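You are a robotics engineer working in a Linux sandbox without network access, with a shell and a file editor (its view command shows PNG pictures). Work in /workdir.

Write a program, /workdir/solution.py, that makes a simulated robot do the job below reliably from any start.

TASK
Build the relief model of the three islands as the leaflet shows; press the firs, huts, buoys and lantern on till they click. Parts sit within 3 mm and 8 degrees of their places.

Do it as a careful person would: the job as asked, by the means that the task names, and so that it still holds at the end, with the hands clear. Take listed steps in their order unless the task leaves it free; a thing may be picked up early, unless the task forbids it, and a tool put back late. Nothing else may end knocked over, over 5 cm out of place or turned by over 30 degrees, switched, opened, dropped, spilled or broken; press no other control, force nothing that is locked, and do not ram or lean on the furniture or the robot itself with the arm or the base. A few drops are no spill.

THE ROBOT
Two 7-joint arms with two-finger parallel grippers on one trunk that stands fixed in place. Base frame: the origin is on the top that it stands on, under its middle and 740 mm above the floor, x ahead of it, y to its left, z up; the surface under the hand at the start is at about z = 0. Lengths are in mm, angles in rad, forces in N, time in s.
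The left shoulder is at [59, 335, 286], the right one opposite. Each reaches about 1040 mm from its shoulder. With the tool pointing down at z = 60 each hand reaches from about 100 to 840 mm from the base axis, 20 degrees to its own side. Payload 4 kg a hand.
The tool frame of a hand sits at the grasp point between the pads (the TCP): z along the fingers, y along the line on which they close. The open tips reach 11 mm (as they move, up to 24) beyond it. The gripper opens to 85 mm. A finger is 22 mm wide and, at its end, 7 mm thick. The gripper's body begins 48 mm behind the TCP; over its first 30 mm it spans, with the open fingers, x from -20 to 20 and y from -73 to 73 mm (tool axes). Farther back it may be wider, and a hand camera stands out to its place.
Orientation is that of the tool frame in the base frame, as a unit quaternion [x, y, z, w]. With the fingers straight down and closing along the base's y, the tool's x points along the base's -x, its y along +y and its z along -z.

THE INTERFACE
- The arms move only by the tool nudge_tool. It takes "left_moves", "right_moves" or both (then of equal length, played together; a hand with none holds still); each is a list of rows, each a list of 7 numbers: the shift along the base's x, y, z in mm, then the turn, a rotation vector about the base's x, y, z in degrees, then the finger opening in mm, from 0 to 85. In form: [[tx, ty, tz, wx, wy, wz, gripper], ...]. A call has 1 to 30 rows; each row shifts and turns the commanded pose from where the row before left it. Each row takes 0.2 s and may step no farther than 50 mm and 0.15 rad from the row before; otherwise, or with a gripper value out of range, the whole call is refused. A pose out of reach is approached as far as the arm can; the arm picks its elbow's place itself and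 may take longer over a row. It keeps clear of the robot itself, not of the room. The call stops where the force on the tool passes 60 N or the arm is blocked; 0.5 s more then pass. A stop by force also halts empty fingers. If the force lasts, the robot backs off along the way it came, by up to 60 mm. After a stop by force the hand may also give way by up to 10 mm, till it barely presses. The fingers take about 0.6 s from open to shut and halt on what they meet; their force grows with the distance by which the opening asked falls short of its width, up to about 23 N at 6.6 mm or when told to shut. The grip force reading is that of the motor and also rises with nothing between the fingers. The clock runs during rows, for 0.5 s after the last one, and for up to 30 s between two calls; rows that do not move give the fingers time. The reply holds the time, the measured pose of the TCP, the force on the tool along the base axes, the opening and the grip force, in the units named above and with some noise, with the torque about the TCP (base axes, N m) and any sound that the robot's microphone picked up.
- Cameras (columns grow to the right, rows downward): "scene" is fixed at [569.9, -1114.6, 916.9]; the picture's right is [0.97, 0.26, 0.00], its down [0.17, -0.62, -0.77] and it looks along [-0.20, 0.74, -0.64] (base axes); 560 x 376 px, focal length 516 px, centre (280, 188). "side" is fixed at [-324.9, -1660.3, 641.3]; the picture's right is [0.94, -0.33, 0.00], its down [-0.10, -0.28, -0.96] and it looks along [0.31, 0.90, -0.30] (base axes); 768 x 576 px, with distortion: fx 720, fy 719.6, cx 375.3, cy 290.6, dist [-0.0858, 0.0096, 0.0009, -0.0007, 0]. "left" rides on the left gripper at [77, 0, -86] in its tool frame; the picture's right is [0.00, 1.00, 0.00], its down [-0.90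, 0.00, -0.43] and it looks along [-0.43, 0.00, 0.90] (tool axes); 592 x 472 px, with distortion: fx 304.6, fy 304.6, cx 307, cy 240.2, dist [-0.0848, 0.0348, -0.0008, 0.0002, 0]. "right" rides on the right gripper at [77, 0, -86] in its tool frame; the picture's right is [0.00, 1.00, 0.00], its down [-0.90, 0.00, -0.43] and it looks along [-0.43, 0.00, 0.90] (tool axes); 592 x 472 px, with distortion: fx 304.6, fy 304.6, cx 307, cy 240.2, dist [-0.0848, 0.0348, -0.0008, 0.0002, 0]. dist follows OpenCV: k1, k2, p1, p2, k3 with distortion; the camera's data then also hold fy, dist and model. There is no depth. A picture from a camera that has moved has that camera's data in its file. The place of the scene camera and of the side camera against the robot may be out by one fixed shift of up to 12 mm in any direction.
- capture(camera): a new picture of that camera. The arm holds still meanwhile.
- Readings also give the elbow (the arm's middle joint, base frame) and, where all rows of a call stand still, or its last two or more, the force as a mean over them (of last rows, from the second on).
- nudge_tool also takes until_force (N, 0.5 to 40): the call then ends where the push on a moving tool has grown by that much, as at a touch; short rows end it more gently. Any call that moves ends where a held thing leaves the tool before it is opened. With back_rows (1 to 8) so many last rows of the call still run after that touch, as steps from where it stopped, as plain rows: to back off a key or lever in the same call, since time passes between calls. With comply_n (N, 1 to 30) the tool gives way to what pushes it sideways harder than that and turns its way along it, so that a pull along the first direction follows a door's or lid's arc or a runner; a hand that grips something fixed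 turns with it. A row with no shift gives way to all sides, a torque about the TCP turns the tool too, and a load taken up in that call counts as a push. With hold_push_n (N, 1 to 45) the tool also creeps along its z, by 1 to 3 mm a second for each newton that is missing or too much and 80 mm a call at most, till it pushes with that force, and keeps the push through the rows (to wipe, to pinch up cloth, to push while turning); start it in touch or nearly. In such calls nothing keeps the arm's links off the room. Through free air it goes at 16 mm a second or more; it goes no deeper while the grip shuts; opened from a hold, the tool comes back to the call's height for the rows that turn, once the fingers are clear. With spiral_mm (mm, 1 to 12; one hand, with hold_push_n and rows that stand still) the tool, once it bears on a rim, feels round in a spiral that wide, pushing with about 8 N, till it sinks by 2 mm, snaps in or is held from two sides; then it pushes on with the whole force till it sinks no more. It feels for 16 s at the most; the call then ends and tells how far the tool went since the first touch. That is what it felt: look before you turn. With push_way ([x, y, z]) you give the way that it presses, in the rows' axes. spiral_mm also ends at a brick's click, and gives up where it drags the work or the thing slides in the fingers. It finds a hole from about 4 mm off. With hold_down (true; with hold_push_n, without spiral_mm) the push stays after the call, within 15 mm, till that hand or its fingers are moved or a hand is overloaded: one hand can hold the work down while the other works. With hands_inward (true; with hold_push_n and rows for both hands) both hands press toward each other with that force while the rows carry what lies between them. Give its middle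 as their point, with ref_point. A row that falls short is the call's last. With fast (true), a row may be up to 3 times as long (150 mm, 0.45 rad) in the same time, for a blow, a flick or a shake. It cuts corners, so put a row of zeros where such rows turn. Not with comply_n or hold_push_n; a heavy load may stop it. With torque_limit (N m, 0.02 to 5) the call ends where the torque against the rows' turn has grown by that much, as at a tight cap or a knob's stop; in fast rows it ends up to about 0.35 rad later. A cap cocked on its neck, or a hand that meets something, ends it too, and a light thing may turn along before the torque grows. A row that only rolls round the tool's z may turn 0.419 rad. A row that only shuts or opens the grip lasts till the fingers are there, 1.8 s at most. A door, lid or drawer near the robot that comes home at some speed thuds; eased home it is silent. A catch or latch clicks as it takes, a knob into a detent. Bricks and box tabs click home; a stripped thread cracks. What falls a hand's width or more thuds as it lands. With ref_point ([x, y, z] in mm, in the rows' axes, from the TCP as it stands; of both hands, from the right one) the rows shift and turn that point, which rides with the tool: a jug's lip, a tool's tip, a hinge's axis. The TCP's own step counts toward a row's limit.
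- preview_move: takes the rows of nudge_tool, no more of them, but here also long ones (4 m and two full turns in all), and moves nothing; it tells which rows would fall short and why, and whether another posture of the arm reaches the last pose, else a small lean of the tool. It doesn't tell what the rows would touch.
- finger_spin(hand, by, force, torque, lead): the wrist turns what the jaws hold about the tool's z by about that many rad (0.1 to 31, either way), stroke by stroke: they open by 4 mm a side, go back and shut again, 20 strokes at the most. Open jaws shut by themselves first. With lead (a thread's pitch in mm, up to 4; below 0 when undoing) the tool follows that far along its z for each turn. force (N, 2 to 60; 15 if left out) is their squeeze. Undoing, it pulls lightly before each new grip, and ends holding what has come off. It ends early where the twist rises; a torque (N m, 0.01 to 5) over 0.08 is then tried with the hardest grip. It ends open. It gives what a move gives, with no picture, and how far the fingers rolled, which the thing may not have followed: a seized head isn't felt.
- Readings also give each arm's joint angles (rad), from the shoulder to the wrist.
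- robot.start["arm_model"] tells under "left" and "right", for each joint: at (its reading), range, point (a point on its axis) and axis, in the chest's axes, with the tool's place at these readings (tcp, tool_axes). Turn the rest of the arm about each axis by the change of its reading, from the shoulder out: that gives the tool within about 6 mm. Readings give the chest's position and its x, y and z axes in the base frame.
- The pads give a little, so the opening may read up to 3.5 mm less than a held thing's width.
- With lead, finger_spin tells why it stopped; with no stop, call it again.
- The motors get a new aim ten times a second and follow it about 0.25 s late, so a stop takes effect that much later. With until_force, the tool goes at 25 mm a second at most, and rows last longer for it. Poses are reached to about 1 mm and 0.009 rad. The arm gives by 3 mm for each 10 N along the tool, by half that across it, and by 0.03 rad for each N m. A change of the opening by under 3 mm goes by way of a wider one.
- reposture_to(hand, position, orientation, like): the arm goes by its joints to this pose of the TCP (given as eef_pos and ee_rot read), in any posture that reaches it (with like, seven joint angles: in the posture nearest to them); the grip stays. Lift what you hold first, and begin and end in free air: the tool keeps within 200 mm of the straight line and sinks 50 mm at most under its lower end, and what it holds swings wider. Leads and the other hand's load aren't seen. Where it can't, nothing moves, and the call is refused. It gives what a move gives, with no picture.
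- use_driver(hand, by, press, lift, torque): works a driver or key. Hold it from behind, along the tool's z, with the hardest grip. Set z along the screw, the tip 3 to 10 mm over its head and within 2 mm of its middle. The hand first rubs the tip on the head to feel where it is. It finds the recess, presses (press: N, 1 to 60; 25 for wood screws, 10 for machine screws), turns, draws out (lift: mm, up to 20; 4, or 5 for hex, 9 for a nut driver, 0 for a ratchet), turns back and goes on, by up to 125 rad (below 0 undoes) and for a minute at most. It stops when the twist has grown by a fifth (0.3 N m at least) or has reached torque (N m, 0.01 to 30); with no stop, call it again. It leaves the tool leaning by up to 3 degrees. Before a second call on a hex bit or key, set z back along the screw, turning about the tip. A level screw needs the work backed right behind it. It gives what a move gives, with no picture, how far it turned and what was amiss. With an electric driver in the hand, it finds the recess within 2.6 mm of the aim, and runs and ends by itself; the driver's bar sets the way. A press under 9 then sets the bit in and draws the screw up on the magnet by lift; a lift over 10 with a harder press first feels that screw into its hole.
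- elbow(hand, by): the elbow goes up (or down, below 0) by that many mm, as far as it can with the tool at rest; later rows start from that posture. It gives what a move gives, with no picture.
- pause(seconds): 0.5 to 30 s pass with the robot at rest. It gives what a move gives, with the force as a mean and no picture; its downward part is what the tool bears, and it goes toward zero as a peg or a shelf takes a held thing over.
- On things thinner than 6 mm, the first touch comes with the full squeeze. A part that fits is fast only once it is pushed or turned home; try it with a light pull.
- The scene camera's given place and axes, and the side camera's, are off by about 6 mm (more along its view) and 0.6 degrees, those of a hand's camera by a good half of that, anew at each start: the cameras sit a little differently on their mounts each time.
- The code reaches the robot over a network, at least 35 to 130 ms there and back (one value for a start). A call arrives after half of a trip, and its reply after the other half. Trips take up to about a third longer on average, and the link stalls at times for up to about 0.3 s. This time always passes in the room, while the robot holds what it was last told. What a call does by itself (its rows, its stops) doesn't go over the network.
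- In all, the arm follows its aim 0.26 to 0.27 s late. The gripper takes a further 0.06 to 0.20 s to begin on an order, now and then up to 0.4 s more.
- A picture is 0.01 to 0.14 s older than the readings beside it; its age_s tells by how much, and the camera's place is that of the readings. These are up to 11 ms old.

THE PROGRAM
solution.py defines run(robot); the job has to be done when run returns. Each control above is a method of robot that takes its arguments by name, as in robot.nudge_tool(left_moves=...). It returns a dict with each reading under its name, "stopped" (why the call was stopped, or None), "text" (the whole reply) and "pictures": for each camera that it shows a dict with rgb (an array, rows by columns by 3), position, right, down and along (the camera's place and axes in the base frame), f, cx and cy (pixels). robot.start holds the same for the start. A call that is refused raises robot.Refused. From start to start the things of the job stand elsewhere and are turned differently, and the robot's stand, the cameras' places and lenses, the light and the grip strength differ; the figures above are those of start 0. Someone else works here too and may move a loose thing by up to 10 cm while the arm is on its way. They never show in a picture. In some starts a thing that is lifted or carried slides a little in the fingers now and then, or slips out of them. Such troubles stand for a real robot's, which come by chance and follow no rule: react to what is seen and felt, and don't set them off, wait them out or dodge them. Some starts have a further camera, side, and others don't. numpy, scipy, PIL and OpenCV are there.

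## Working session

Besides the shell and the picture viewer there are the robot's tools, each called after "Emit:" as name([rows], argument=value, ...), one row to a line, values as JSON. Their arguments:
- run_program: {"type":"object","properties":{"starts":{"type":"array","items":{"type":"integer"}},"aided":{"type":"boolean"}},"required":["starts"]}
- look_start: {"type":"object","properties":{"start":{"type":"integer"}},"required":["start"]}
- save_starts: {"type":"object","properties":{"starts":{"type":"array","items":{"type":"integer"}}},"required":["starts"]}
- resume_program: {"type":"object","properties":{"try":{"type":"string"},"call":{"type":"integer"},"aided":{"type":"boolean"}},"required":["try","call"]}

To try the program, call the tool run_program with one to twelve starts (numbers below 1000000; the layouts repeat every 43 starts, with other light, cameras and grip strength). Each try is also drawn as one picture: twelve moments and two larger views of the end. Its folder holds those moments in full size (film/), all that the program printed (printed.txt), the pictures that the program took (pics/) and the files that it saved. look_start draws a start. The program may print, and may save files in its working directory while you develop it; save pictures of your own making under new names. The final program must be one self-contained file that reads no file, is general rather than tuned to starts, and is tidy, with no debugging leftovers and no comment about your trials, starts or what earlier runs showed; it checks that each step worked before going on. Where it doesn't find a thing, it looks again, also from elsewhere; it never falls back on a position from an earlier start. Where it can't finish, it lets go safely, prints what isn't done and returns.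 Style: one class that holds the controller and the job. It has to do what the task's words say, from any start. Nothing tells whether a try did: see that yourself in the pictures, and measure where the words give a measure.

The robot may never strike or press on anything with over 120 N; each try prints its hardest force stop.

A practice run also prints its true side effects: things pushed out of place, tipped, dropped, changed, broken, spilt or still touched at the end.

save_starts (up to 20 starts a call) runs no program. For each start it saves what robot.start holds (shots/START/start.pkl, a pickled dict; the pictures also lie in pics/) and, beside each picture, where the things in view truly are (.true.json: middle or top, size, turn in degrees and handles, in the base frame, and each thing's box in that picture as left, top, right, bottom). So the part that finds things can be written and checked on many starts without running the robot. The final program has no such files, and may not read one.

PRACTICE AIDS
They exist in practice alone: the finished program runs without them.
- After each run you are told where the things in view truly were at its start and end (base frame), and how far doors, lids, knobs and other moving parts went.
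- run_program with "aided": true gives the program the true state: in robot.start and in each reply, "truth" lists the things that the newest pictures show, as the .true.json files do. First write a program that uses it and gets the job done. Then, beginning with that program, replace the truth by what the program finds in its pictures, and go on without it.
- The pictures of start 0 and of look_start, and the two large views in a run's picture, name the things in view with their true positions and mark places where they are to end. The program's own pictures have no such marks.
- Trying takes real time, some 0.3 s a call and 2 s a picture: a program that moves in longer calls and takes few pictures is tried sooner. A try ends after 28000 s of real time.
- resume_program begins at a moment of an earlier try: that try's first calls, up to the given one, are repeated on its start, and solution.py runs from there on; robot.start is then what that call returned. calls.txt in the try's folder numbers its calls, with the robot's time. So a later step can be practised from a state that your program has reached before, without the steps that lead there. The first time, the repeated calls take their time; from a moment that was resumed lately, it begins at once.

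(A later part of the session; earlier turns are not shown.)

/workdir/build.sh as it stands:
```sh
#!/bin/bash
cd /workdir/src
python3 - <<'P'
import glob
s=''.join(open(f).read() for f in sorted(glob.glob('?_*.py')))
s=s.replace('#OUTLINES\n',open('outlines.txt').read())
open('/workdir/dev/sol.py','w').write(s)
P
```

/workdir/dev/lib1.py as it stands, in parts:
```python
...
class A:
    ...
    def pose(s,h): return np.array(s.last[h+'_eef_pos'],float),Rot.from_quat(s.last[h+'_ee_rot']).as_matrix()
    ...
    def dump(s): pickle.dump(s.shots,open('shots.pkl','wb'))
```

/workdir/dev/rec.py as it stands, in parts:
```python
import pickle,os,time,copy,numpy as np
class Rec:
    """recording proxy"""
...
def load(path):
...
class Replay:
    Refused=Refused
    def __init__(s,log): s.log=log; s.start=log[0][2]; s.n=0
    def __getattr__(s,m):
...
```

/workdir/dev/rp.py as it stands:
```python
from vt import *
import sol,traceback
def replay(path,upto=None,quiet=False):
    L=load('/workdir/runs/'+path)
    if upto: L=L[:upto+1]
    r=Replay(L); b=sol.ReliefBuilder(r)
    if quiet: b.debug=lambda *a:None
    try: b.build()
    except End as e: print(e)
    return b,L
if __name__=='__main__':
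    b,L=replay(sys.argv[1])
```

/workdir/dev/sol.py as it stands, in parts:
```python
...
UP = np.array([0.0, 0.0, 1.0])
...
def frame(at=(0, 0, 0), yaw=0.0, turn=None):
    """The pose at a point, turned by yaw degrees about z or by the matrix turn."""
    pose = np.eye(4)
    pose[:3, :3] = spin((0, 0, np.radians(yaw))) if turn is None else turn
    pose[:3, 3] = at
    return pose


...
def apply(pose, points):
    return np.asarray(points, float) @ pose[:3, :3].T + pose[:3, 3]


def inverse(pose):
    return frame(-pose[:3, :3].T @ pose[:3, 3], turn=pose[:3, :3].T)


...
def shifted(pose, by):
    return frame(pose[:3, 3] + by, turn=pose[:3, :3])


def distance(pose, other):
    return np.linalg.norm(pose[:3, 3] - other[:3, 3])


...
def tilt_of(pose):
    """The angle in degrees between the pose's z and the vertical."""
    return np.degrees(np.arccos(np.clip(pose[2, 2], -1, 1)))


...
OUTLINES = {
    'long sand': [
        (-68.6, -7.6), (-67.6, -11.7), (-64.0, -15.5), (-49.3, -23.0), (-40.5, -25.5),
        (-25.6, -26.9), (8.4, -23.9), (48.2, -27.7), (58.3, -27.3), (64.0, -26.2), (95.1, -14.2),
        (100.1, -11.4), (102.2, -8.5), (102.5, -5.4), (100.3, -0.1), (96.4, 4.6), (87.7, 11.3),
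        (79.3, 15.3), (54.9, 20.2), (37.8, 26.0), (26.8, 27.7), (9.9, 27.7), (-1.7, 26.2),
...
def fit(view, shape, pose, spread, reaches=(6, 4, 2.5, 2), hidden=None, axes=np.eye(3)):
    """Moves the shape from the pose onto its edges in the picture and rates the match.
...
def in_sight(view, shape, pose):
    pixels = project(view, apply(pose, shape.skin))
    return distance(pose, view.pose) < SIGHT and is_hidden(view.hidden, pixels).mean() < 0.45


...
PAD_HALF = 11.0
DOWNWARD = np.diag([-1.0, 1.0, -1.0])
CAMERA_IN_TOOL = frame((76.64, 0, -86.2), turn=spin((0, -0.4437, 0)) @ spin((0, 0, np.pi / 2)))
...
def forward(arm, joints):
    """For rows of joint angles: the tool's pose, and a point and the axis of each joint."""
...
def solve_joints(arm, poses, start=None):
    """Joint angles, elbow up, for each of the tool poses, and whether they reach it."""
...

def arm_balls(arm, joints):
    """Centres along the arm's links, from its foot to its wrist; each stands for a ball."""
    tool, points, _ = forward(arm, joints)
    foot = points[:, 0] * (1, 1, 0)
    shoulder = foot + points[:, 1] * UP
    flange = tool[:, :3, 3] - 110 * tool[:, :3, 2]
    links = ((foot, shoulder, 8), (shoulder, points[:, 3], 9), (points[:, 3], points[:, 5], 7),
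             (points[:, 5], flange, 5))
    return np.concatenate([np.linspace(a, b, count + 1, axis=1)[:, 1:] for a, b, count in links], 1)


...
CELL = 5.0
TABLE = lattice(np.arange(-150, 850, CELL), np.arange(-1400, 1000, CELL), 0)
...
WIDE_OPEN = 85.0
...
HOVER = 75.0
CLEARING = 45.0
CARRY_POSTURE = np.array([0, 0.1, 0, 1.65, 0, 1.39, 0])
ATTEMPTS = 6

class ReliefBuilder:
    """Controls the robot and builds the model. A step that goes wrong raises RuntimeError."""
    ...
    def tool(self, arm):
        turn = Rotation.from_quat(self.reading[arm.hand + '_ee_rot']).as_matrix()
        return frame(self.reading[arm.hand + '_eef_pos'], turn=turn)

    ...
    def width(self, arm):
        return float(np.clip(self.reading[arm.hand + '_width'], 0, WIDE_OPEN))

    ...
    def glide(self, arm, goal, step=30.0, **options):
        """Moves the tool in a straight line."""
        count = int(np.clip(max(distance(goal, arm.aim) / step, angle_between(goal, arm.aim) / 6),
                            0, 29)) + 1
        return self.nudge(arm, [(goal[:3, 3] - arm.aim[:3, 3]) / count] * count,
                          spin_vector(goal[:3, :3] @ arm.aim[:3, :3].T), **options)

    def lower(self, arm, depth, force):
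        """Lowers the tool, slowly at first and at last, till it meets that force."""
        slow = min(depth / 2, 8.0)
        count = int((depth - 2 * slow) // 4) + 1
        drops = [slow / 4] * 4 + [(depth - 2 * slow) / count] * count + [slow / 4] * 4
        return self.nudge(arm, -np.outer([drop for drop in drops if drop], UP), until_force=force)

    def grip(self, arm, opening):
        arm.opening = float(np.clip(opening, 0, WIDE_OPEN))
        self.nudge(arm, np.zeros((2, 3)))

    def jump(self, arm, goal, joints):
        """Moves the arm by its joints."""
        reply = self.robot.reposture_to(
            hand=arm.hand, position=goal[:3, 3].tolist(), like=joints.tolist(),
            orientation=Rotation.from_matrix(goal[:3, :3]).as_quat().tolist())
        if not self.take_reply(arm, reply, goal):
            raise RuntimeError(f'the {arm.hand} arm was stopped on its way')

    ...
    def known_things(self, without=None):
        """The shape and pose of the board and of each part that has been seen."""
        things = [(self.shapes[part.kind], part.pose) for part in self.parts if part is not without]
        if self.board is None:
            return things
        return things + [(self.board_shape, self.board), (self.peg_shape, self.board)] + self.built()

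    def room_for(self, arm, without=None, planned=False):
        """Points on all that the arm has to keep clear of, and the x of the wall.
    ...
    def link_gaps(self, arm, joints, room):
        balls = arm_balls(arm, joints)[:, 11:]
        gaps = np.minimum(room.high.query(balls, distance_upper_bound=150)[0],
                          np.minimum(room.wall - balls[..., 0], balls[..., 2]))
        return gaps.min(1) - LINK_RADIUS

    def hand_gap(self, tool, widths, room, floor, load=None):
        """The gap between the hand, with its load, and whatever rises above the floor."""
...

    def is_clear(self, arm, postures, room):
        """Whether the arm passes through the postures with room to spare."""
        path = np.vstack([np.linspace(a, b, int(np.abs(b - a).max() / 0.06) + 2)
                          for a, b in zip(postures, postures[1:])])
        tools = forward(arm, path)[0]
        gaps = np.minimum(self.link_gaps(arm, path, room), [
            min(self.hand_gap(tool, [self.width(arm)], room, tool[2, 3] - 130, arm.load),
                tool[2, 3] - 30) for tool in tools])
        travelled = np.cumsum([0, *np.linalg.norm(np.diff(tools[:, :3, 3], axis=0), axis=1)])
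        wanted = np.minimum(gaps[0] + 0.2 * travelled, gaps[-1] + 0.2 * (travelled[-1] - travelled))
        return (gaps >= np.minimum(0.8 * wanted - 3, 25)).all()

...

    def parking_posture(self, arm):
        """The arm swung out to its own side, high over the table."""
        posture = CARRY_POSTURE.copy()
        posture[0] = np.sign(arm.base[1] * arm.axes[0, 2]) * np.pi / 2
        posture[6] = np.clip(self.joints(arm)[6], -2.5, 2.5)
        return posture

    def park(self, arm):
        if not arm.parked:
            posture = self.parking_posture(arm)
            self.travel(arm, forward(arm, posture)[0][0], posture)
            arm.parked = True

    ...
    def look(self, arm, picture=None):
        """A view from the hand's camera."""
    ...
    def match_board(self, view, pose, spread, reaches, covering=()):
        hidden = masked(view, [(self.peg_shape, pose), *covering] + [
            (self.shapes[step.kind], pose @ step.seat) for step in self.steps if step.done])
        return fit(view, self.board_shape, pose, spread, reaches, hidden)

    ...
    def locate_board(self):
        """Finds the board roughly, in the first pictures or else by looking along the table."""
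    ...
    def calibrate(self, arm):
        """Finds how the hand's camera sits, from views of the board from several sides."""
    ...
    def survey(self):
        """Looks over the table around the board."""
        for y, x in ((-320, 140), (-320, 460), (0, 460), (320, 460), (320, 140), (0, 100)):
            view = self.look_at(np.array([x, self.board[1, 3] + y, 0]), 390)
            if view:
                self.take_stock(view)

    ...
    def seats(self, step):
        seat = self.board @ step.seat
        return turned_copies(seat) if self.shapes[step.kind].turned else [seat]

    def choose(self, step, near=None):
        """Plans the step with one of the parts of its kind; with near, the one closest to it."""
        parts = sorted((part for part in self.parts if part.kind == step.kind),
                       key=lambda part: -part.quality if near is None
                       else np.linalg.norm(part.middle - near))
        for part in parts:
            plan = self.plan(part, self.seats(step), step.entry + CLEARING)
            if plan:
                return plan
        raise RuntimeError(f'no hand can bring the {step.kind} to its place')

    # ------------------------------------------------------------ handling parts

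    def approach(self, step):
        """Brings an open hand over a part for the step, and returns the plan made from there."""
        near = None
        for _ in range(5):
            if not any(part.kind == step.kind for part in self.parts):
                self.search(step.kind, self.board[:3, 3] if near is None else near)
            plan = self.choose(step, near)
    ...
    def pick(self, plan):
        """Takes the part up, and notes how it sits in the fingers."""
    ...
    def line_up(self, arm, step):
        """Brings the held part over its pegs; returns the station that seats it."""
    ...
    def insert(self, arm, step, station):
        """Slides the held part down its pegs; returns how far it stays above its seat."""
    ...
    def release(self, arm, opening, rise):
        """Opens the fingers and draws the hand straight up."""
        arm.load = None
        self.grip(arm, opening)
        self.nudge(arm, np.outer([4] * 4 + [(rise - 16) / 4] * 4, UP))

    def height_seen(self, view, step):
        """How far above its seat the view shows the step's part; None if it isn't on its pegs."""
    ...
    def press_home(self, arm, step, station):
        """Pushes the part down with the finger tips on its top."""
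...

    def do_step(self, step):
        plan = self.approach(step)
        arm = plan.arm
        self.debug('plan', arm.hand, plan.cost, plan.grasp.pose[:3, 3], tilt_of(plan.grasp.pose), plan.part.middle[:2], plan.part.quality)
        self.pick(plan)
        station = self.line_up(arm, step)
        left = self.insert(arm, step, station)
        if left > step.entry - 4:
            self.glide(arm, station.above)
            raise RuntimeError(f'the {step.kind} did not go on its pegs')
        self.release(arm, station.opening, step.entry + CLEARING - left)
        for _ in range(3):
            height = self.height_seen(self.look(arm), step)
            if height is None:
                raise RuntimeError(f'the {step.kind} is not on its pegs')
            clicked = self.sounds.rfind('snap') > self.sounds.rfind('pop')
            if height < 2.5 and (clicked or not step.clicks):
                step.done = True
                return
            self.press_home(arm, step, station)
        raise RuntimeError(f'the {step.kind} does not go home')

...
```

Emit:
run_program(starts=[0])

```text
start 0: the program crashed; ended at 472 s after 195 calls; force stops 0; side effects: none; picture: runs/012_start0/film.png
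truly, at the start (base frame, mm): blue sea board middle [295.0, -132.0, 52.0], turned -91.0 degrees; long sand layer middle [247.0, -394.0, 6.0], turned -85.0 degrees; long meadow layer middle [457.0, -125.0, 6.0], turned -87.0 degrees; long forest layer middle [133.0, 38.0, 6.0], turned -138.0 degrees; long hilltop layer middle [412.0, 180.0, 6.0], turned -4.0 degrees; round sand layer middle [286.0, 107.0, 6.0], turned -150.0 degrees; round meadow layer middle [88.0, -206.0, 6.0], turned -112.0 degrees; round rock layer middle [451.0, -293.0, 6.0], turned -77.0 degrees; oval sand layer middle [456.0, 53.0, 6.0], turned -84.0 degrees; oval meadow layer middle [446.0, -487.0, 6.0], turned -140.0 degrees; lighthouse tower middle [138.0, -370.0, 22.0], turned -104.0 degrees; orange model boat middle [306.0, 299.0, 10.0], turned 165.0 degrees; purple model boat middle [86.0, 160.0, 10.0], turned -105.0 degrees; model fir middle [332.0, -450.0, 19.0], turned -133.0 degrees; model fir middle [211.0, 235.0, 19.0], turned -165.0 degrees; model fir middle [355.0, -382.0, 19.0], turned 135.0 degrees
truly, at the end (base frame, mm): blue sea board middle [294.0, -133.0, 52.0], turned -91.0 degrees; long sand layer middle [341.0, -96.0, 24.0], turned -81.0 degrees; long meadow layer middle [341.0, -97.0, 35.0], turned -81.0 degrees; long forest layer middle [339.0, -80.0, 46.0], turned -81.0 degrees; long hilltop layer middle [339.0, -79.0, 57.0], turned -81.0 degrees; round sand layer middle [280.0, -221.0, 24.0], turned -29.0 degrees; round meadow layer middle [281.0, -221.0, 35.0], turned -29.0 degrees; round rock layer middle [281.0, -222.0, 46.0], turned -29.0 degrees; oval sand layer middle [245.0, -63.0, 24.0], turned -99.0 degrees; oval meadow layer middle [245.0, -64.0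, 35.0], turned -99.0 degrees; lighthouse tower middle [138.0, -370.0, 22.0], turned -104.0 degrees; orange model boat middle [306.0, 299.0, 10.0], turned 165.0 degrees; purple model boat middle [86.0, 160.0, 10.0], turned -105.0 degrees; model fir middle [332.0, -450.0, 19.0], turned -133.0 degrees; model fir middle [211.0, 235.0, 19.0], turned -165.0 degrees; model fir middle [355.0, -382.0, 19.0], turned 135.0 degrees
.04
    grip 0.77 [-1.3  0.  -0. ] [-0.   0.   3.9]
    grip 0.88 [-0.5  0.  -1.3] [0.5 0.4 4. ]
    board [0.5 1. ] -0.19
    low 5.41 [-0.4  0.1] [ 0.4 -0.4 -0.3] 
    spiral [-1.9  0.9 -1.6] 
    low -1.59 [-2.2  0.9] [ 1.1 -2.4  1.7] 
    seen 0.87 1.00 [-0.8 -0.   1.3]
round meadow 313.7
    plan left 3.96 [-12.6   0.4  25.9] 165.00 [  88.4 -205.8] 0.86
    pick [-1.3  0.3 -0.5] 0.89
    grip 0.63 [ 0.1 -0.1  0. ] [ 0.3 -0.  -1.1]
    grip 0.88 [ 1.2  0.2 -1.4] [-0.5  0.8 -0.9]
    board [-2.3 -0.1] 0.23
    low -0.20 [ 0.1 -0. ] [-1.2  0.2  0.3] 
    seen 0.78 1.00 [ 0.3 -0.4  1.8]
round rock 365.0
    plan right 1.53 [ 3.5 -0.3 25. ] 180.00 [ 450.8 -292.7] 0.79
    pick [ 0.6 -0.6 -0.1] 0.31
    grip 0.77 [-0.3  0.1 -0. ] [-0.  -0.   0.2]
    grip 0.89 [ 0.7  0.  -1.4] [0.2 0.6 0.2]
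    board [0.2 0.1] -0.18
    low 0.00 [-0.5 -0.2] [0.6 0.7 0.1] 
    seen 0.78 1.00 [-0.4 -0.  -1.2]
long forest 406.6
    plan right 2.82 [-11.3   0.3  25.1] 180.00 [132.6  37.3] 0.86
    pick [-1.1  1.  -0.7] 0.07
    grip 0.84 [-0.2  0.3 -0. ] [-0.  -0.   0.5]
    grip 0.86 [ 0.1  0.2 -0.5] [0.8 0.4 0.5]
    board [ 1.8 -0.4] 0.02
    low -0.20 [-0.2 -0.5] [ 0.2 -0.5  0.3] 
    seen 0.75 1.00 [-0.3  0.2  0.9]
long hilltop 433.4
    plan right 0.87 [ 0.1  0.5 25.8] 180.00 [411.7 180. ] 0.74
    pick [ 1.3 -0.1 -1.1] -0.54
    grip 0.82 [-0.2  0.3  0. ] [-0.   0.  -0.5]
    grip 0.84 [ 0.5  0.3 -0.9] [ 0.2  0.4 -0.6]
    board [-0.6 -0.4] -0.03
    low 0.30 [-0.   0.2] [-0.1 -0.2  0. ] 
    seen 0.80 1.00 [-0.1  0.2 -0.9]
tower 461.0
Traceback (most recent call last):
  File "solution.py", line 6, in run
    sol.run(Rec(robot))
    ~~~~~~~^^^^^^^^^^^^
  File "/workdir/dev/sol.py", line 1586, in run
    ReliefBuilder(robot).build()
    ~~~~~~~~~~~~~~~~~~~~~~~~~~^^
  File "/workdir/dev/sol.py", line 1580, in build
    self.do_step(step)
    ~~~~~~~~~~~~^^^^^^
  File "/workdir/dev/sol.py", line 1550, in do_step
    plan = self.approach(step)
  File "/workdir/dev/sol.py", line 1422, in approach
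    self.travel(arm, plan.take.above, plan.take.joints)
    ~~~~~~~~~~~^^^^^^^^^^^^^^^^^^^^^^^^^^^^^^^^^^^^^^^^
  File "/workdir/dev/sol.py", line 1147, in travel
    raise RuntimeError(f'the {arm.hand} arm has no clear way')
RuntimeError: the left arm has no clear way
```

```bash
cd /workdir; head -40 runs/012_start0/printed.txt
```

```text
long sand 75.6
    plan right 4.17 [21.4  1.2 25.2] 150.00 [ 246.8 -393.5] 0.85
    pick [ 0.2 -0.5 -0.8] -0.19
    grip 0.54 [ 0.1 -0.1 -0. ] [ 0.1 -0.   0.2]
    grip 0.83 [ 0.4  0.3 -1.3] [-0.1  0.2  0.1]
    board [-0.  -0.5] -0.23
    low 0.30 [-0.3  0.6] [ 0.7 -0.8  0.8] 
    seen 0.86 0.85 [-0.3  0.3  0.2]
oval sand 108.9
    plan right 0.77 [-0.7  0.8 22.9] 180.00 [455.4  53.1] 0.83
    pick [-0.4  0.3  0.1] -0.01
    grip 0.73 [ 0.2  0.1 -0. ] [-0.  -0.  -0.3]
    grip 0.90 [ 0.6  0.1 -1.1] [ 0.1  0.4 -0.1]
    board [0.5 0.9] 0.05
    low -0.29 [-0.4 -0.1] [-1.   3.7  1.1] 
    seen 0.91 1.00 [-0.3 -0.2  0.5]
round sand 135.4
    plan left 3.92 [-7.1  0.1 24.2] 165.00 [286.3 107.1] 0.85
    pick [0.2 0.1 0.2] 0.47
    grip 0.71 [-0.1  0.1 -0. ] [ 0.  -0.  -0.1]
    grip 0.87 [ 0.6  0.1 -1.1] [-0.5  0.1 -0.2]
    board [-1.4  0.5] -0.08
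    low 0.10 [-0.8  0.2] [ 1.5 -0.3  0.1] 
    seen 0.95 1.00 [-0.4 -0.1  0.7]
long meadow 227.5
    plan left 0.77 [17.7  0.9 24. ] 180.00 [ 456.4 -124.9] 0.83
    pick [0.1 0.2 0.9] 0.42
    grip 0.73 [-0.2  0.3 -0. ] [-0.  -0.   0.2]
    grip 0.79 [ 0.9  0.3 -1.4] [-0.3  0.2  0. ]
    board [ 1.4 -1.1] -0.00
    low 39.91 [0.2 0.6] [-0.1  0.4  0.6] 
    spiral [0.1 0.9 0.2] ft hand): it sank and bears again, or is held from
    low 0.11 [0.1 0.7] [0.  0.1 0.7] 
    seen 0.77 1.00 [-0.1 -0.6  2.3]
oval meadow 257.6
    plan right 0.82 [ 0.1  0.6 24.8] 180.00 [ 445.3 -486.7] 0.83
    pick [-0.1 -0.2 -0.6] -0.04
    grip 0.77 [-1.3  0.  -0. ] [-0.   0.   3.9]
    grip 0.88 [-0.5  0.  -1.3] [0.5 0.4 4. ]
    board [0.5 1. ] -0.19
```

View /workdir/runs/012_start0/film.png

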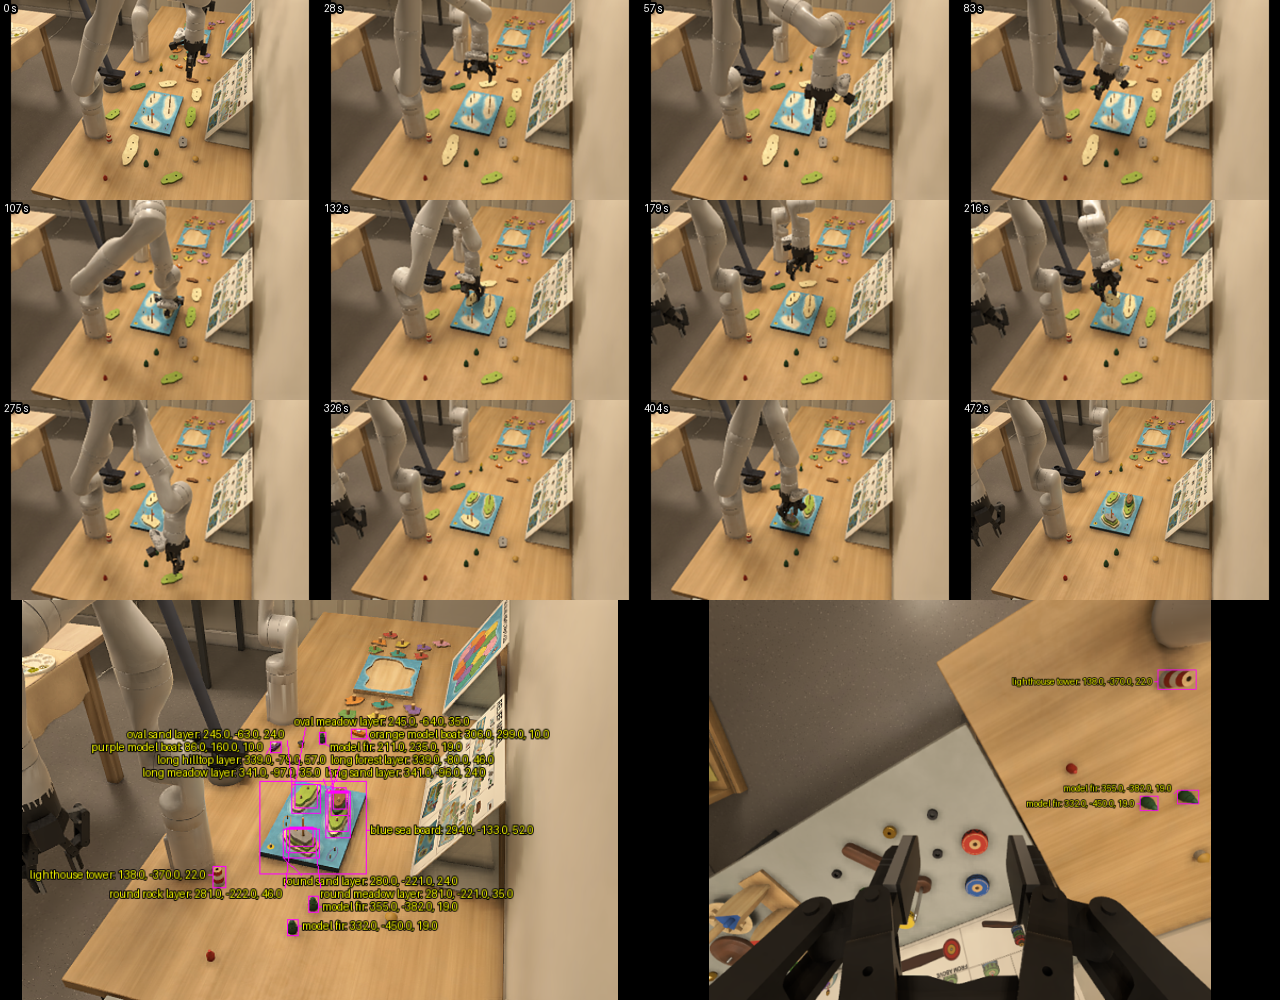

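```bash
cd /workdir/dev; cat > t1.py <<'P'
from rp import *
import sol
out=[]
orig=sol.ReliefBuilder.take_stock
def ts(self,view,doubted=None):
    orig(self,view,doubted)
    for p in self.parts:
        if p.kind in OUTLINES and in_sight(view,p.shape,p.pose):
            m=fit(view,p.shape,p.pose,(5,5,8,.01,.01,3),(3,2,2))
            if m.score>.8 and m.share>.9: out.append((p.kind,distance(p.pose,view.pose),view.pose[2,3],m.pose[2,3]))
    if self.working.calibrated:
        m=self.match_board(view,self.board,(5,5,8,.01,.01,3),(3,2,2))
        if m.score>.7 and m.share>.4: out.append(('board',distance(m.pose,view.pose),view.pose[2,3],m.pose[2,3]))
sol.ReliefBuilder.take_stock=ts
ot=sol.ReliefBuilder.track_board
def tb(self,view,covering=()):
    r=ot(self,view,covering); m=self.match_board(view,self.board,(5,5,8,.01,.01,3),(3,2,2),covering); out.append(('boardnear',distance(m.pose,view.pose),view.pose[2,3],m.pose[2,3])); return r
sol.ReliefBuilder.track_board=tb
try: b,L=replay('012_start0',quiet=True)
except RuntimeError as e:
    tb_=sys.exc_info()[2]
    while tb_.tb_next: tb_=tb_.tb_next
    loc=tb_.tb_frame.f_locals; b=loc['self']; b.robot=None; b.debug=None
    pickle.dump((b,loc['goal'],loc['joints']),open('/tmp/b.pkl','wb'))
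for k in sorted({o[0] for o in out}): print(k,[(round(o[2]),round(float(o[3]),1)) for o in sorted(out,key=lambda o:o[2]) if o[0]==k])
P
python3 t1.py | tail -12; python3 - <<'P'
from vt import *
b,goal,joints=pickle.load(open('/tmp/b.pkl','rb')); arm=b.arms[1]; room=b.room_for(arm); print(goal,joints,b.joints(arm))
raised=lambda p,s:p+s*(CARRY_POSTURE-p)*(0,1,1,1,1,1,0)
path=np.linspace(raised(joints,.5),joints,10); tools=forward(arm,path)[0]
print(b.link_gaps(arm,path,room)); print(np.array([b.hand_gap(t,[b.width(arm)],room,t[2,3]-130) for t in tools])); print(tools[:,:3,3].T)
P
```

```text
tower 461.0
board [(265, 0.1), (267, 0.1), (284, 0.0), (287, 0.1), (324, 0.0), (326, -0.3), (363, -0.7), (365, -0.0), (384, 0.1), (385, -0.5), (385, -1.2), (385, 1.1), (385, 0.3), (386, -0.6)]
boardnear [(178, -0.2), (178, -0.2), (205, 0.4), (206, 0.3), (208, 0.3), (208, 0.5), (228, -0.1), (228, 0.2), (229, -0.1), (229, -0.2), (229, -0.0), (231, 0.4), (263, -0.5), (263, 0.1), (275, -0.4), (277, -0.7), (278, -0.6), (281, -0.5)]
long forest [(189, 0.1), (284, -2.7), (363, -2.8), (385, -4.8), (385, -0.4), (386, -4.1)]
long hilltop [(186, -1.0), (189, 2.0), (287, -1.4), (365, -1.5), (384, 7.4), (385, -1.1), (385, 2.6)]
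long meadow [(186, 0.7), (267, 1.2), (287, 1.6), (324, 1.4), (363, 1.5), (365, 1.1), (385, -1.2), (385, -0.6)]
long sand [(138, 0.2), (267, 1.0), (326, 1.1), (365, 1.5), (385, 1.3), (385, 2.0), (386, -0.9)]
oval meadow [(189, 1.2), (365, 0.3), (385, -0.8), (385, -4.2)]
oval sand [(186, 0.7), (384, 1.2)]
round meadow [(204, 0.6), (267, -0.2), (284, 0.1), (287, -0.5), (326, -0.4), (363, -0.7), (385, -1.1), (385, 1.0), (385, 0.2)]
round rock [(138, 0.9), (189, -0.7), (265, 0.4), (284, 1.6), (324, 0.7), (365, -1.3), (385, -0.3), (385, -2.4)]
round sand [(203, 1.0), (265, 0.3), (287, 0.4), (326, 0.2), (363, 0.2), (365, 0.6), (384, 0.5), (385, 0.2), (385, 1.3)]
[[   0.83    0.29   -0.48  143.23]
 [   0.25   -0.96   -0.14 -369.76]
 [  -0.5     0.     -0.87  103.34]
 [   0.      0.      0.      1.  ]] [ 1.18  1.19 -0.19  0.62 -0.36  1.36 -1.46] [-1.53  0.1   0.05  1.65 -0.01  1.4  -0.81]
[76.88 75.58 67.92 62.06 51.85 44.46 40.3  38.3  37.82 40.48]
[60.4  52.02 45.61 33.86 33.5  29.22 22.34 22.09  9.23 13.22]
[[ 178.02  174.6   170.96  167.14  163.2   159.17  155.1   151.06  147.09  143.23]
 [-215.99 -237.11 -257.33 -276.59 -294.84 -312.06 -328.19 -343.2  -357.07 -369.76]
 [ 256.31  241.95  226.8   210.9   194.33  177.15  159.4   141.15  122.45  103.34]]
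```

```bash
cd /workdir; python3 - <<'P'
s=open('/workdir/src/g_builder.py').read()
a=s.index("    def is_clear("); b=s.index("    def parking_posture(")
s=s[:a]+'''    def way_gaps(self, arm, postures, room):
        """The gaps along the way through the postures, and the gaps that there should be."""
        path = np.vstack([np.linspace(a, b, int(np.abs(b - a).max() / 0.06) + 2)
                          for a, b in zip(postures, postures[1:])])
        tools = forward(arm, path)[0]
        gaps = np.minimum(self.link_gaps(arm, path, room), [
            min(self.hand_gap(tool, [self.width(arm)], room, tool[2, 3] - 130, arm.load),
                tool[2, 3] - 30) for tool in tools])
        gone = np.cumsum([0, *np.linalg.norm(np.diff(tools[:, :3, 3], axis=0), axis=1)])
        wanted = np.minimum(gaps[0] + 0.2 * gone, gaps[-1] + 0.2 * (gone[-1] - gone))
        return gaps, np.minimum(0.8 * wanted - 3, 25)

    def travel(self, arm, goal, joints):
        """Takes the arm to the goal by the most direct way that is clear."""
        start, room = self.joints(arm), self.room_for(arm)
        best = (0, None)
        for way in ways_between(arm, start, joints):
            gaps, wanted = self.way_gaps(arm, way, room)
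            margin = min((gaps - 0.4 * wanted).min(), 10) if (gaps < wanted).any() else np.inf
            if margin > best[0]:
                best = (margin, way)
            if margin == np.inf:
                break
        way = best[1]
        if way is None:
            raise RuntimeError(f'the {arm.hand} arm has no clear way')
        stops = np.vstack([np.linspace(a, b, int(abs(b[0] - a[0]) / 1.2) + 2)[1:]
                           for a, b in zip(way, way[1:])])
        arm.parked = False
        for posture in stops[:-1]:
            self.jump(arm, forward(arm, posture)[0][0], posture)
        self.jump(arm, goal, joints)

'''+s[b:]
s=s.replace("CARRY_POSTURE = np.array([0, 0.1, 0, 1.65, 0, 1.39, 0])\n","")
a=s.index("    def choose("); b=s.index("    # ------------------------------------------------------------ handling parts")
s=s[:a]+'''    def free_places(self, step, near):
        """Upright poses on the bare table from which the step's part is easy to bring home."""
        shape = self.shapes[step.kind]
        free = self.bare.astype(np.uint8)
        for thing, pose in self.known_things():
            corners = (apply(pose, thing.vertices) - TABLE[0, 0])[:, :2] / CELL
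            cv2.fillConvexPoly(free, cv2.convexHull(corners.round().astype(np.int32)), 0)
        room = ndimage.distance_transform_edt(free)[::6, ::6] * CELL
        spots = TABLE[::6, ::6]
        crowding = np.maximum(np.ptp(shape.outline[:, 0]) / 2 + 60 - room, 0)
        reach = np.full(room.shape, np.inf)
        for arm in self.arms:
            around = self.room_for(arm, planned=True)
            if any(self.station(arm, self.seats(step), grasp, around, step.entry + CLEARING, 0)
                   for grasp in self.grasps[step.kind]):
                reach = np.minimum(reach, np.abs(np.linalg.norm(spots - arm.base, axis=-1) - 470))
        cost = (crowding + np.maximum(reach - 120, 0) + np.maximum(150 - spots[..., 0], 0)
                + np.linalg.norm(spots - near, axis=-1) / 20)
        cost[(crowding > 40) | (reach > 230)] = np.inf
        best = [number for number in np.argsort(cost, axis=None)[:16] if cost.flat[number] < np.inf]
        return [frame(spots.reshape(-1, 3)[number], yaw) @ frame(-shape.middle * (1, 1, 0))
                for number in best for yaw in range(0, 360, 30)]

    def choose(self, step, near=None):
        """Plans the step with a part of its kind; with near, with the one closest to that point.

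        If no hand can bring a part straight to its seat, the plan takes it to a free place.
        """
        parts = sorted((part for part in self.parts if part.kind == step.kind),
                       key=lambda part: -part.quality if near is None
                       else np.linalg.norm(part.middle - near))
        for direct in (True, False):
            for part in parts:
                if direct:
                    plan = self.plan(part, self.seats(step), step.entry + CLEARING)
                else:
                    plan = self.plan(part, self.free_places(step, part.middle), HOVER)
                if plan:
                    plan.direct = direct
                    return plan
        raise RuntimeError(f'no hand can take the {step.kind}')

'''+s[b:]
a=s.index("    def do_step(")
s=s[:a]+'''    def put_down(self, arm, step):
        """Sets the held part on a free place of the table."""
        load = arm.load
        grasp = Record(pose=inverse(load.pose), width=load.width)
        station = self.station(arm, self.free_places(step, self.tool(arm)[:3, 3]), grasp,
                               self.room_for(arm), HOVER, self.joints(arm)[6], slack=0)
        if station is None:
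            raise RuntimeError(f'there is no room to put the {load.kind} down')
        self.travel(arm, station.above, station.joints)
        self.lower(arm, HOVER + 6, 3)
        self.release(arm, station.opening, HOVER)
        self.parts.append(Record(kind=load.kind, shape=load.shape, pose=station.pose, quality=0.4,
                                 middle=apply(station.pose, load.shape.middle)))

    def put_on(self, arm, step):
        """Slides the held part onto its pegs, lets go and sees to it that it is home."""
        for _ in range(2):
            station = self.line_up(arm, step)
            left = self.insert(arm, step, station)
            if left < step.entry - 4:
                break
            self.glide(arm, station.above)
        else:
            raise RuntimeError(f'the {step.kind} did not go on its pegs')
        self.release(arm, station.opening, step.entry + CLEARING - left)
        for _ in range(3):
            height = self.height_seen(self.look(arm), step)
            if height is None:
                raise RuntimeError(f'the {step.kind} is not on its pegs')
            clicked = self.sounds.rfind('snap') > self.sounds.rfind('pop')
            if height < 3 and (clicked or not step.clicks):
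                step.done = True
                return
            self.press_home(arm, step, station)
        raise RuntimeError(f'the {step.kind} does not go home')

    def recover(self, step):
        """Frees the hand after a setback."""
        arm = self.working
        if not arm.load:
            self.grip(arm, max(arm.opening, min(self.width(arm) + 10, WIDE_OPEN)))
        height = self.tool(arm)[2, 3]
        if height < 100:
            self.glide(arm, shifted(arm.aim, (100 - height) * UP), until_force=10)
        if arm.load:
            self.put_down(arm, step)

    def do_step(self, step):
        for _ in range(ATTEMPTS):
            try:
                plan = self.approach(step)
                arm = plan.arm
                self.debug('plan', arm.hand, plan.direct, plan.cost, plan.grasp.pose[:3, 3], 180 - tilt_of(plan.grasp.pose), plan.part.middle[:2], plan.part.quality)
                self.pick(plan)
                if plan.direct:
                    return self.put_on(arm, step)
                self.put_down(arm, step)
            except (RuntimeError, self.robot.Refused) as setback:
                print(f'Setback: {setback}.', self.reading['clock'], self.reading['stopped'])
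                self.recover(step)
                if 'found' in str(setback) or 'no hand' in str(setback):
                    return

    def debug(self, *items):
        print('   ', *(f'{item:.2f}' if isinstance(item, float) else np.round(item, 1) if isinstance(item, np.ndarray) else item for item in items), file=self.robot.trace)

    def build(self):
        self.locate_board()
        self.calibrate(min(self.arms, key=lambda arm: np.linalg.norm(arm.base - self.board[:3, 3])))
        self.survey()
        for number, step in enumerate(self.steps):
            self.debug('STEP', step.kind, self.reading['clock'], self.robot.n)
            if all(other.done for other in self.steps[:number] if other.site == step.site):
                self.do_step(step)
        for arm in self.arms:
            self.park(arm)
        print('Not done:', [step.kind for step in self.steps if not step.done])


def run(robot):
    ReliefBuilder(robot).build()
'''
open('/workdir/src/g_builder.py','w').write(s)
s=open('/workdir/src/e_arm.py').read()
s=s.replace("DOWNWARD =","CARRY_POSTURE = np.array([0, 0.1, 0, 1.65, 0, 1.39, 0])\nDOWNWARD =")
s=s.replace('''def arm_balls(''','''def ways_between(arm, start, end):
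    """Lists of postures that lead from one posture to another, the most direct first."""
    def drawn_in(posture, share):
        return posture + share * (CARRY_POSTURE - posture) * (0, 1, 1, 1, 1, 1, 0)

    def lifted(posture, rise):
        joints, solved = solve_joints(arm, [shifted(forward(arm, posture)[0][0], rise * UP)], posture)
        return joints[0] if solved[0] else drawn_in(posture, rise / 300)

    yield [start, end]
    for share in (0.2, 0.4):
        yield [start, drawn_in((start + end) / 2, share), end]
    for share in (0.2, 0.5, 1):
        yield [start, drawn_in(start, share), drawn_in(end, share), end]
    for rise in (60, 130):
        first, last = lifted(start, rise), lifted(end, rise)
        yield [start, first, last, end]
        yield [start, first, drawn_in(first, 0.8), drawn_in(last, 0.8), last, end]


def arm_balls(''')
open('/workdir/src/e_arm.py','w').write(s)
s=open('/workdir/dev/rec.py').read()
s=s.replace("s.n=0\n        s.start","s.n=0; s.trace=open('trace.txt','w',buffering=1)\n        s.start").replace("s.start=log[0][2]; s.n=0","s.start=log[0][2]; s.n=0; s.trace=sys.stdout").replace("import pickle,","import sys,pickle,")
open('/workdir/dev/rec.py','w').write(s)
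P
cat > solution.py <<'E'
import sys,time,pickle,builtins
sys.path.insert(0,'/workdir/dev')
import sol
from rec import Rec
def run(robot):
    r=Rec(robot); t=time.time()
    def both(*a,**k):
        builtins.print(*a,**k)
        if 'file' not in k: builtins.print(*a,file=r.trace)
    sol.print=both
    sol.run(r)
    print('real',round(time.time()-t))
E
./build.sh
```

```text
(no output)
```

Emit:
run_program(starts=[0,1,2,3])

```text
start 0: the program ran to its end; ended at 1032 s after 452 calls; force stops 0; side effects: none; picture: runs/013_start0/film.png
truly, at the start (base frame, mm): blue sea board middle [295.0, -132.0, 52.0], turned -91.0 degrees; long sand layer middle [247.0, -394.0, 6.0], turned -85.0 degrees; long meadow layer middle [457.0, -125.0, 6.0], turned -87.0 degrees; long forest layer middle [133.0, 38.0, 6.0], turned -138.0 degrees; long hilltop layer middle [412.0, 180.0, 6.0], turned -4.0 degrees; round sand layer middle [286.0, 107.0, 6.0], turned -150.0 degrees; round meadow layer middle [88.0, -206.0, 6.0], turned -112.0 degrees; round rock layer middle [451.0, -293.0, 6.0], turned -77.0 degrees; oval sand layer middle [456.0, 53.0, 6.0], turned -84.0 degrees; oval meadow layer middle [446.0, -487.0, 6.0], turned -140.0 degrees; lighthouse tower middle [138.0, -370.0, 22.0], turned -104.0 degrees; orange model boat middle [306.0, 299.0, 10.0], turned 165.0 degrees; purple model boat middle [86.0, 160.0, 10.0], turned -105.0 degrees; model fir middle [332.0, -450.0, 19.0], turned -133.0 degrees; model fir middle [211.0, 235.0, 19.0], turned -165.0 degrees; model fir middle [355.0, -382.0, 19.0], turned 135.0 degrees
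truly, at the end (base frame, mm): blue sea board middle [289.0, -139.0, 52.0], turned -91.0 degrees; long sand layer middle [336.0, -102.0, 24.0], turned -81.0 degrees; long meadow layer middle [336.0, -103.0, 35.0], turned -81.0 degrees; long forest layer middle [333.0, -86.0, 46.0], turned -81.0 degrees; long hilltop layer middle [333.0, -85.0, 57.0], turned -81.0 degrees; round sand layer middle [276.0, -227.0, 24.0], turned -29.0 degrees; round meadow layer middle [276.0, -228.0, 35.0], turned -29.0 degrees; round rock layer middle [277.0, -228.0, 46.0], turned -29.0 degrees; oval sand layer middle [240.0, -71.0, 24.0], turned -99.0 degrees; oval meadow layer middle [240.0, -71.0, 35.0], turned -99.0 degrees; lighthouse tower middle [138.0, -370.0, 22.0], turned -104.0 degrees; orange model boat middle [223.0, -167.0, 28.0], turned -79.0 degrees; purple model boat middle [357.0, -239.0, 28.0], turned 81.0 degrees; model fir middle [450.0, 39.0, 19.0], turned -63.0 degrees; model fir middle [480.0, -51.0, 19.0], turned 174.0 degrees; model fir middle [479.0, -261.0, 19.0], turned -3.0 degrees
Setback: the round meadow cannot be put on with this grip. 348.9 None
Setback: the round rock cannot be put on with this grip. 421.5 None
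Setback: it found no way there; nothing moved. 552.2 None
Setback: the fir cannot be put on with this grip. 591.2 None
Setback: the fir cannot be put on with this grip. 618.1 None
Setback: the fir cannot be put on with this grip. 647.2 None
Setback: the fir cannot be put on with this grip. 673.7 None
Setback: the fir cannot be put on with this grip. 700.9 None
Setback: the fir cannot be put on with this grip. 728.0 None
Setback: the hut cannot be put on with this grip. 766.1 None
Setback: the red buoy cannot be put on with this grip. 885.2 None
Setback: the red buoy cannot be put on with this grip. 913.5 None
Not done: ['tower', 'lantern', 'fir', 'fir', 'fir']
real 1042

start 1: the program ran to its end; ended at 1133 s after 552 calls; force stops 0; side effects: none; picture: runs/013_start1/film.png
truly, at the start (base frame, mm): blue sea board middle [344.0, -30.0, 52.0], turned -91.0 degrees; long sand layer middle [312.0, -413.0, 6.0], turned -4.0 degrees; long meadow layer middle [489.0, -31.0, 6.0], turned -91.0 degrees; long forest layer middle [315.0, 160.0, 6.0], turned 175.0 degrees; long hilltop layer middle [504.0, 382.0, 6.0], turned 34.0 degrees; round sand layer middle [80.0, 207.0, 6.0], turned 27.0 degrees; round meadow layer middle [304.0, -253.0, 6.0], turned -98.0 degrees; round rock layer middle [551.0, -265.0, 6.0], turned -6.0 degrees; oval sand layer middle [487.0, 133.0, 6.0], turned -94.0 degrees; oval meadow layer middle [485.0, -169.0, 6.0], turned -94.0 degrees; lighthouse tower middle [191.0, -402.0, 22.0], turned -12.0 degrees; orange model boat middle [490.0, 224.0, 10.0], turned -19.0 degrees; purple model boat middle [224.0, 160.0, 10.0], turned 57.0 degrees; model fir middle [402.0, -243.0, 19.0], turned -150.0 degrees; model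 fir middle [190.0, 282.0, 19.0], turned 130.0 degrees; model fir middle [532.0, -409.0, 19.0], turned 43.0 degrees
truly, at the end (base frame, mm): blue sea board middle [345.0, -32.0, 52.0], turned -91.0 degrees; long sand layer middle [393.0, 6.0, 24.0], turned -81.0 degrees; long meadow layer middle [393.0, 4.0, 35.0], turned -81.0 degrees; long forest layer middle [390.0, 22.0, 46.0], turned -81.0 degrees; long hilltop layer middle [390.0, 22.0, 57.0], turned -81.0 degrees; round sand layer middle [332.0, -119.0, 24.0], turned -29.0 degrees; round meadow layer middle [333.0, -120.0, 35.0], turned -29.0 degrees; round rock layer middle [333.0, -120.0, 46.0], turned -29.0 degrees; oval sand layer middle [296.0, 37.0, 24.0], turned -99.0 degrees; oval meadow layer middle [297.0, 37.0, 35.0], turned -100.0 degrees; lighthouse tower middle [341.0, -125.0, 73.0], turned 23.0 degrees; orange model boat middle [279.0, -59.0, 28.0], turned -80.0 degrees; purple model boat middle [414.0, -131.0, 28.0], turned 81.0 degrees; model fir middle [481.0, -231.0, 19.0], turned -159.0 degrees; model fir middle [390.0, 188.0, 19.0], turned 155.0 degrees; model fir middle [151.0, 69.0, 19.0], turned 140.0 degrees
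Setback: the long hilltop cannot be put on with this grip. 353.9 None
Setback: the fir cannot be put on with this grip. 478.4 None
Setback: the fir cannot be put on with this grip. 510.4 None
Setback: the fir cannot be put on with this grip. 541.5 None
Setback: the fir cannot be put on with this grip. 570.3 None
Setback: the fir cannot be put on with this grip. 598.7 None
Setback: the fir cannot be put on with this grip. 626.4 None
Setback: the hut cannot be put on with this grip. 673.6 None
Setback: the hut cannot be put on with this grip. 716.4 None
Setback: the yellow buoy cannot be put on with this grip. 771.8 None
Setback: the yellow buoy cannot be put on with this grip. 798.4 None
Setback: the yellow buoy cannot be put on with this grip. 824.3 None
Setback: the yellow buoy cannot be put on with this grip. 850.2 None
Setback: the red buoy cannot be put on with this grip. 920.1 None
Setback: the red buoy cannot be put on with this grip. 945.4 None
Setback: the red buoy cannot be put on with this grip. 970.7 None
Setback: the red buoy cannot be put on with this grip. 995.6 None
Setback: the red buoy cannot be put on with this grip. 1020.5 None
Setback: the red buoy cannot be put on with this grip. 1045.3 None
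Not done: ['fir', 'fir', 'fir', 'red buoy']
real 1098

start 2: the program ran to its end; ended at 887 s after 390 calls; force stops 0; side effects: none; picture: runs/013_start2/film.png
truly, at the start (base frame, mm): blue sea board middle [345.0, -204.0, 52.0], turned -90.0 degrees; long sand layer middle [282.0, -657.0, 6.0], turned -35.0 degrees; long meadow layer middle [491.0, -217.0, 6.0], turned -92.0 degrees; long forest layer middle [531.0, 80.0, 6.0], turned -9.0 degrees; long hilltop layer middle [135.0, 135.0, 6.0], turned -100.0 degrees; round sand layer middle [346.0, 51.0, 6.0], turned 179.0 degrees; round meadow layer middle [261.0, -524.0, 6.0], turned 15.0 degrees; round rock layer middle [464.0, -496.0, 6.0], turned 143.0 degrees; oval sand layer middle [487.0, -47.0, 6.0], turned -87.0 degrees; oval meadow layer middle [232.0, -409.0, 6.0], turned -173.0 degrees; lighthouse tower middle [391.0, -392.0, 22.0], turned 151.0 degrees; orange model boat middle [158.0, -282.0, 10.0], turned 153.0 degrees; purple model boat middle [211.0, -41.0, 10.0], turned 84.0 degrees; model fir middle [382.0, -524.0, 19.0], turned 129.0 degrees; model fir middle [249.0, 90.0, 19.0], turned 106.0 degrees; model fir middle [408.0, -624.0, 19.0], turned -93.0 degrees
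truly, at the end (base frame, mm): blue sea board middle [345.0, -205.0, 52.0], turned -90.0 degrees; long sand layer middle [392.0, -167.0, 24.0], turned -80.0 degrees; long meadow layer middle [391.0, -167.0, 35.0], turned -80.0 degrees; long forest layer middle [389.0, -150.0, 46.0], turned -80.0 degrees; long hilltop layer middle [388.0, -149.0, 57.0], turned -80.0 degrees; round sand layer middle [333.0, -293.0, 24.0], turned -28.0 degrees; round meadow layer middle [334.0, -293.0, 35.0], turned -28.0 degrees; round rock layer middle [335.0, -293.0, 46.0], turned -27.0 degrees; oval sand layer middle [295.0, -137.0, 24.0], turned -98.0 degrees; oval meadow layer middle [295.0, -137.0, 35.0], turned -98.0 degrees; lighthouse tower middle [343.0, -298.0, 73.0], turned -176.0 degrees; orange model boat middle [158.0, -282.0, 10.0], turned 153.0 degrees; purple model boat middle [415.0, -302.0, 28.0], turned 83.0 degrees; model fir middle [400.0, -213.0, 59.0], turned -144.0 degrees; model fir middle [392.0, -167.0, 82.0], turned 59.0 degrees; model fir middle [385.0, -132.0, 82.0], turned -9.0 degrees
Setback: the round rock cannot be put on with this grip. 365.9 None
Setback: the fir cannot be put on with this grip. 527.5 None
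Setback: the fir cannot be put on with this grip. 585.9 None
Setback: the fir cannot be put on with this grip. 611.7 None
Setback: it found no way there; nothing moved. 876.2 None
Not done: ['orange boat']
real 888

start 3: the program ran to its end; ended at 1471 s after 519 calls; force stops 0; side effects: none; picture: runs/013_start3/film.png
truly, at the start (base frame, mm): blue sea board middle [338.0, -226.0, 52.0], turned -90.0 degrees; long sand layer middle [326.0, -546.0, 6.0], turned 179.0 degrees; long meadow layer middle [480.0, -218.0, 6.0], turned -89.0 degrees; long forest layer middle [100.0, -12.0, 6.0], turned 115.0 degrees; long hilltop layer middle [358.0, 34.0, 6.0], turned 90.0 degrees; round sand layer middle [155.0, 150.0, 6.0], turned -29.0 degrees; round meadow layer middle [333.0, -451.0, 6.0], turned -107.0 degrees; round rock layer middle [443.0, -461.0, 6.0], turned 2.0 degrees; oval sand layer middle [484.0, -73.0, 6.0], turned -93.0 degrees; oval meadow layer middle [480.0, -368.0, 6.0], turned -89.0 degrees; lighthouse tower middle [134.0, -449.0, 22.0], turned -72.0 degrees; orange model boat middle [542.0, 55.0, 10.0], turned 154.0 degrees; purple model boat middle [265.0, 94.0, 10.0], turned -46.0 degrees; model fir middle [560.0, -508.0, 19.0], turned -174.0 degrees; model fir middle [382.0, -51.0, 19.0], turned -52.0 degrees; model fir middle [243.0, -489.0, 19.0], turned 86.0 degrees
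truly, at the end (base frame, mm): blue sea board middle [340.0, -227.0, 52.0], turned -89.0 degrees; long sand layer middle [455.0, -201.0, 21.0], turned -87.0 degrees; long meadow layer middle [480.0, -218.0, 6.0], turned -90.0 degrees; long forest layer middle [100.0, -12.0, 6.0], turned 115.0 degrees; long hilltop layer middle [358.0, 34.0, 6.0], turned 90.0 degrees; round sand layer middle [329.0, -315.0, 24.0], turned -28.0 degrees; round meadow layer middle [329.0, -315.0, 35.0], turned -27.0 degrees; round rock layer middle [330.0, -316.0, 46.0], turned -27.0 degrees; oval sand layer middle [289.0, -159.0, 24.0], turned -98.0 degrees; oval meadow layer middle [289.0, -160.0, 35.0], turned -97.0 degrees; lighthouse tower middle [338.0, -320.0, 73.0], turned 115.0 degrees; orange model boat middle [275.0, -256.0, 28.0], turned -78.0 degrees; purple model boat middle [411.0, -324.0, 28.0], turned 83.0 degrees; model fir middle [560.0, -508.0, 19.0], turned -174.0 degrees; model fir middle [382.0, -51.0, 19.0], turned -52.0 degrees; model fir middle [243.0, -489.0, 19.0], turned 86.0 degrees
Setback: the long sand left the fingers. 102.1 stopped (right hand): the held thing left the tool; the commanded pose is now the measured one
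Setback: the long sand was not found. 376.6 None
Setback: the round sand left the fingers. 426.5 stopped in row 3 (right hand): the held thing left the tool; the commanded pose is now the measured one
Setback: it found no way there; nothing moved. 738.8 None
Setback: the yellow buoy cannot be put on with this grip. 766.1 None
Setback: the yellow buoy cannot be put on with this grip. 795.0 None
Setback: the yellow buoy cannot be put on with this grip. 824.1 None
Setback: the yellow buoy cannot be put on with this grip. 852.2 None
Setback: the yellow buoy cannot be put on with this grip. 881.0 None
Setback: the yellow buoy cannot be put on with this grip. 911.4 None
Setback: the red buoy left the fingers. 959.1 None
Setback: the red buoy was not found. 1207.9 None
Not done: ['long sand', 'long meadow', 'long forest', 'long hilltop', 'fir', 'fir', 'fir', 'hut', 'yellow buoy', 'red buoy']
real 1214
```

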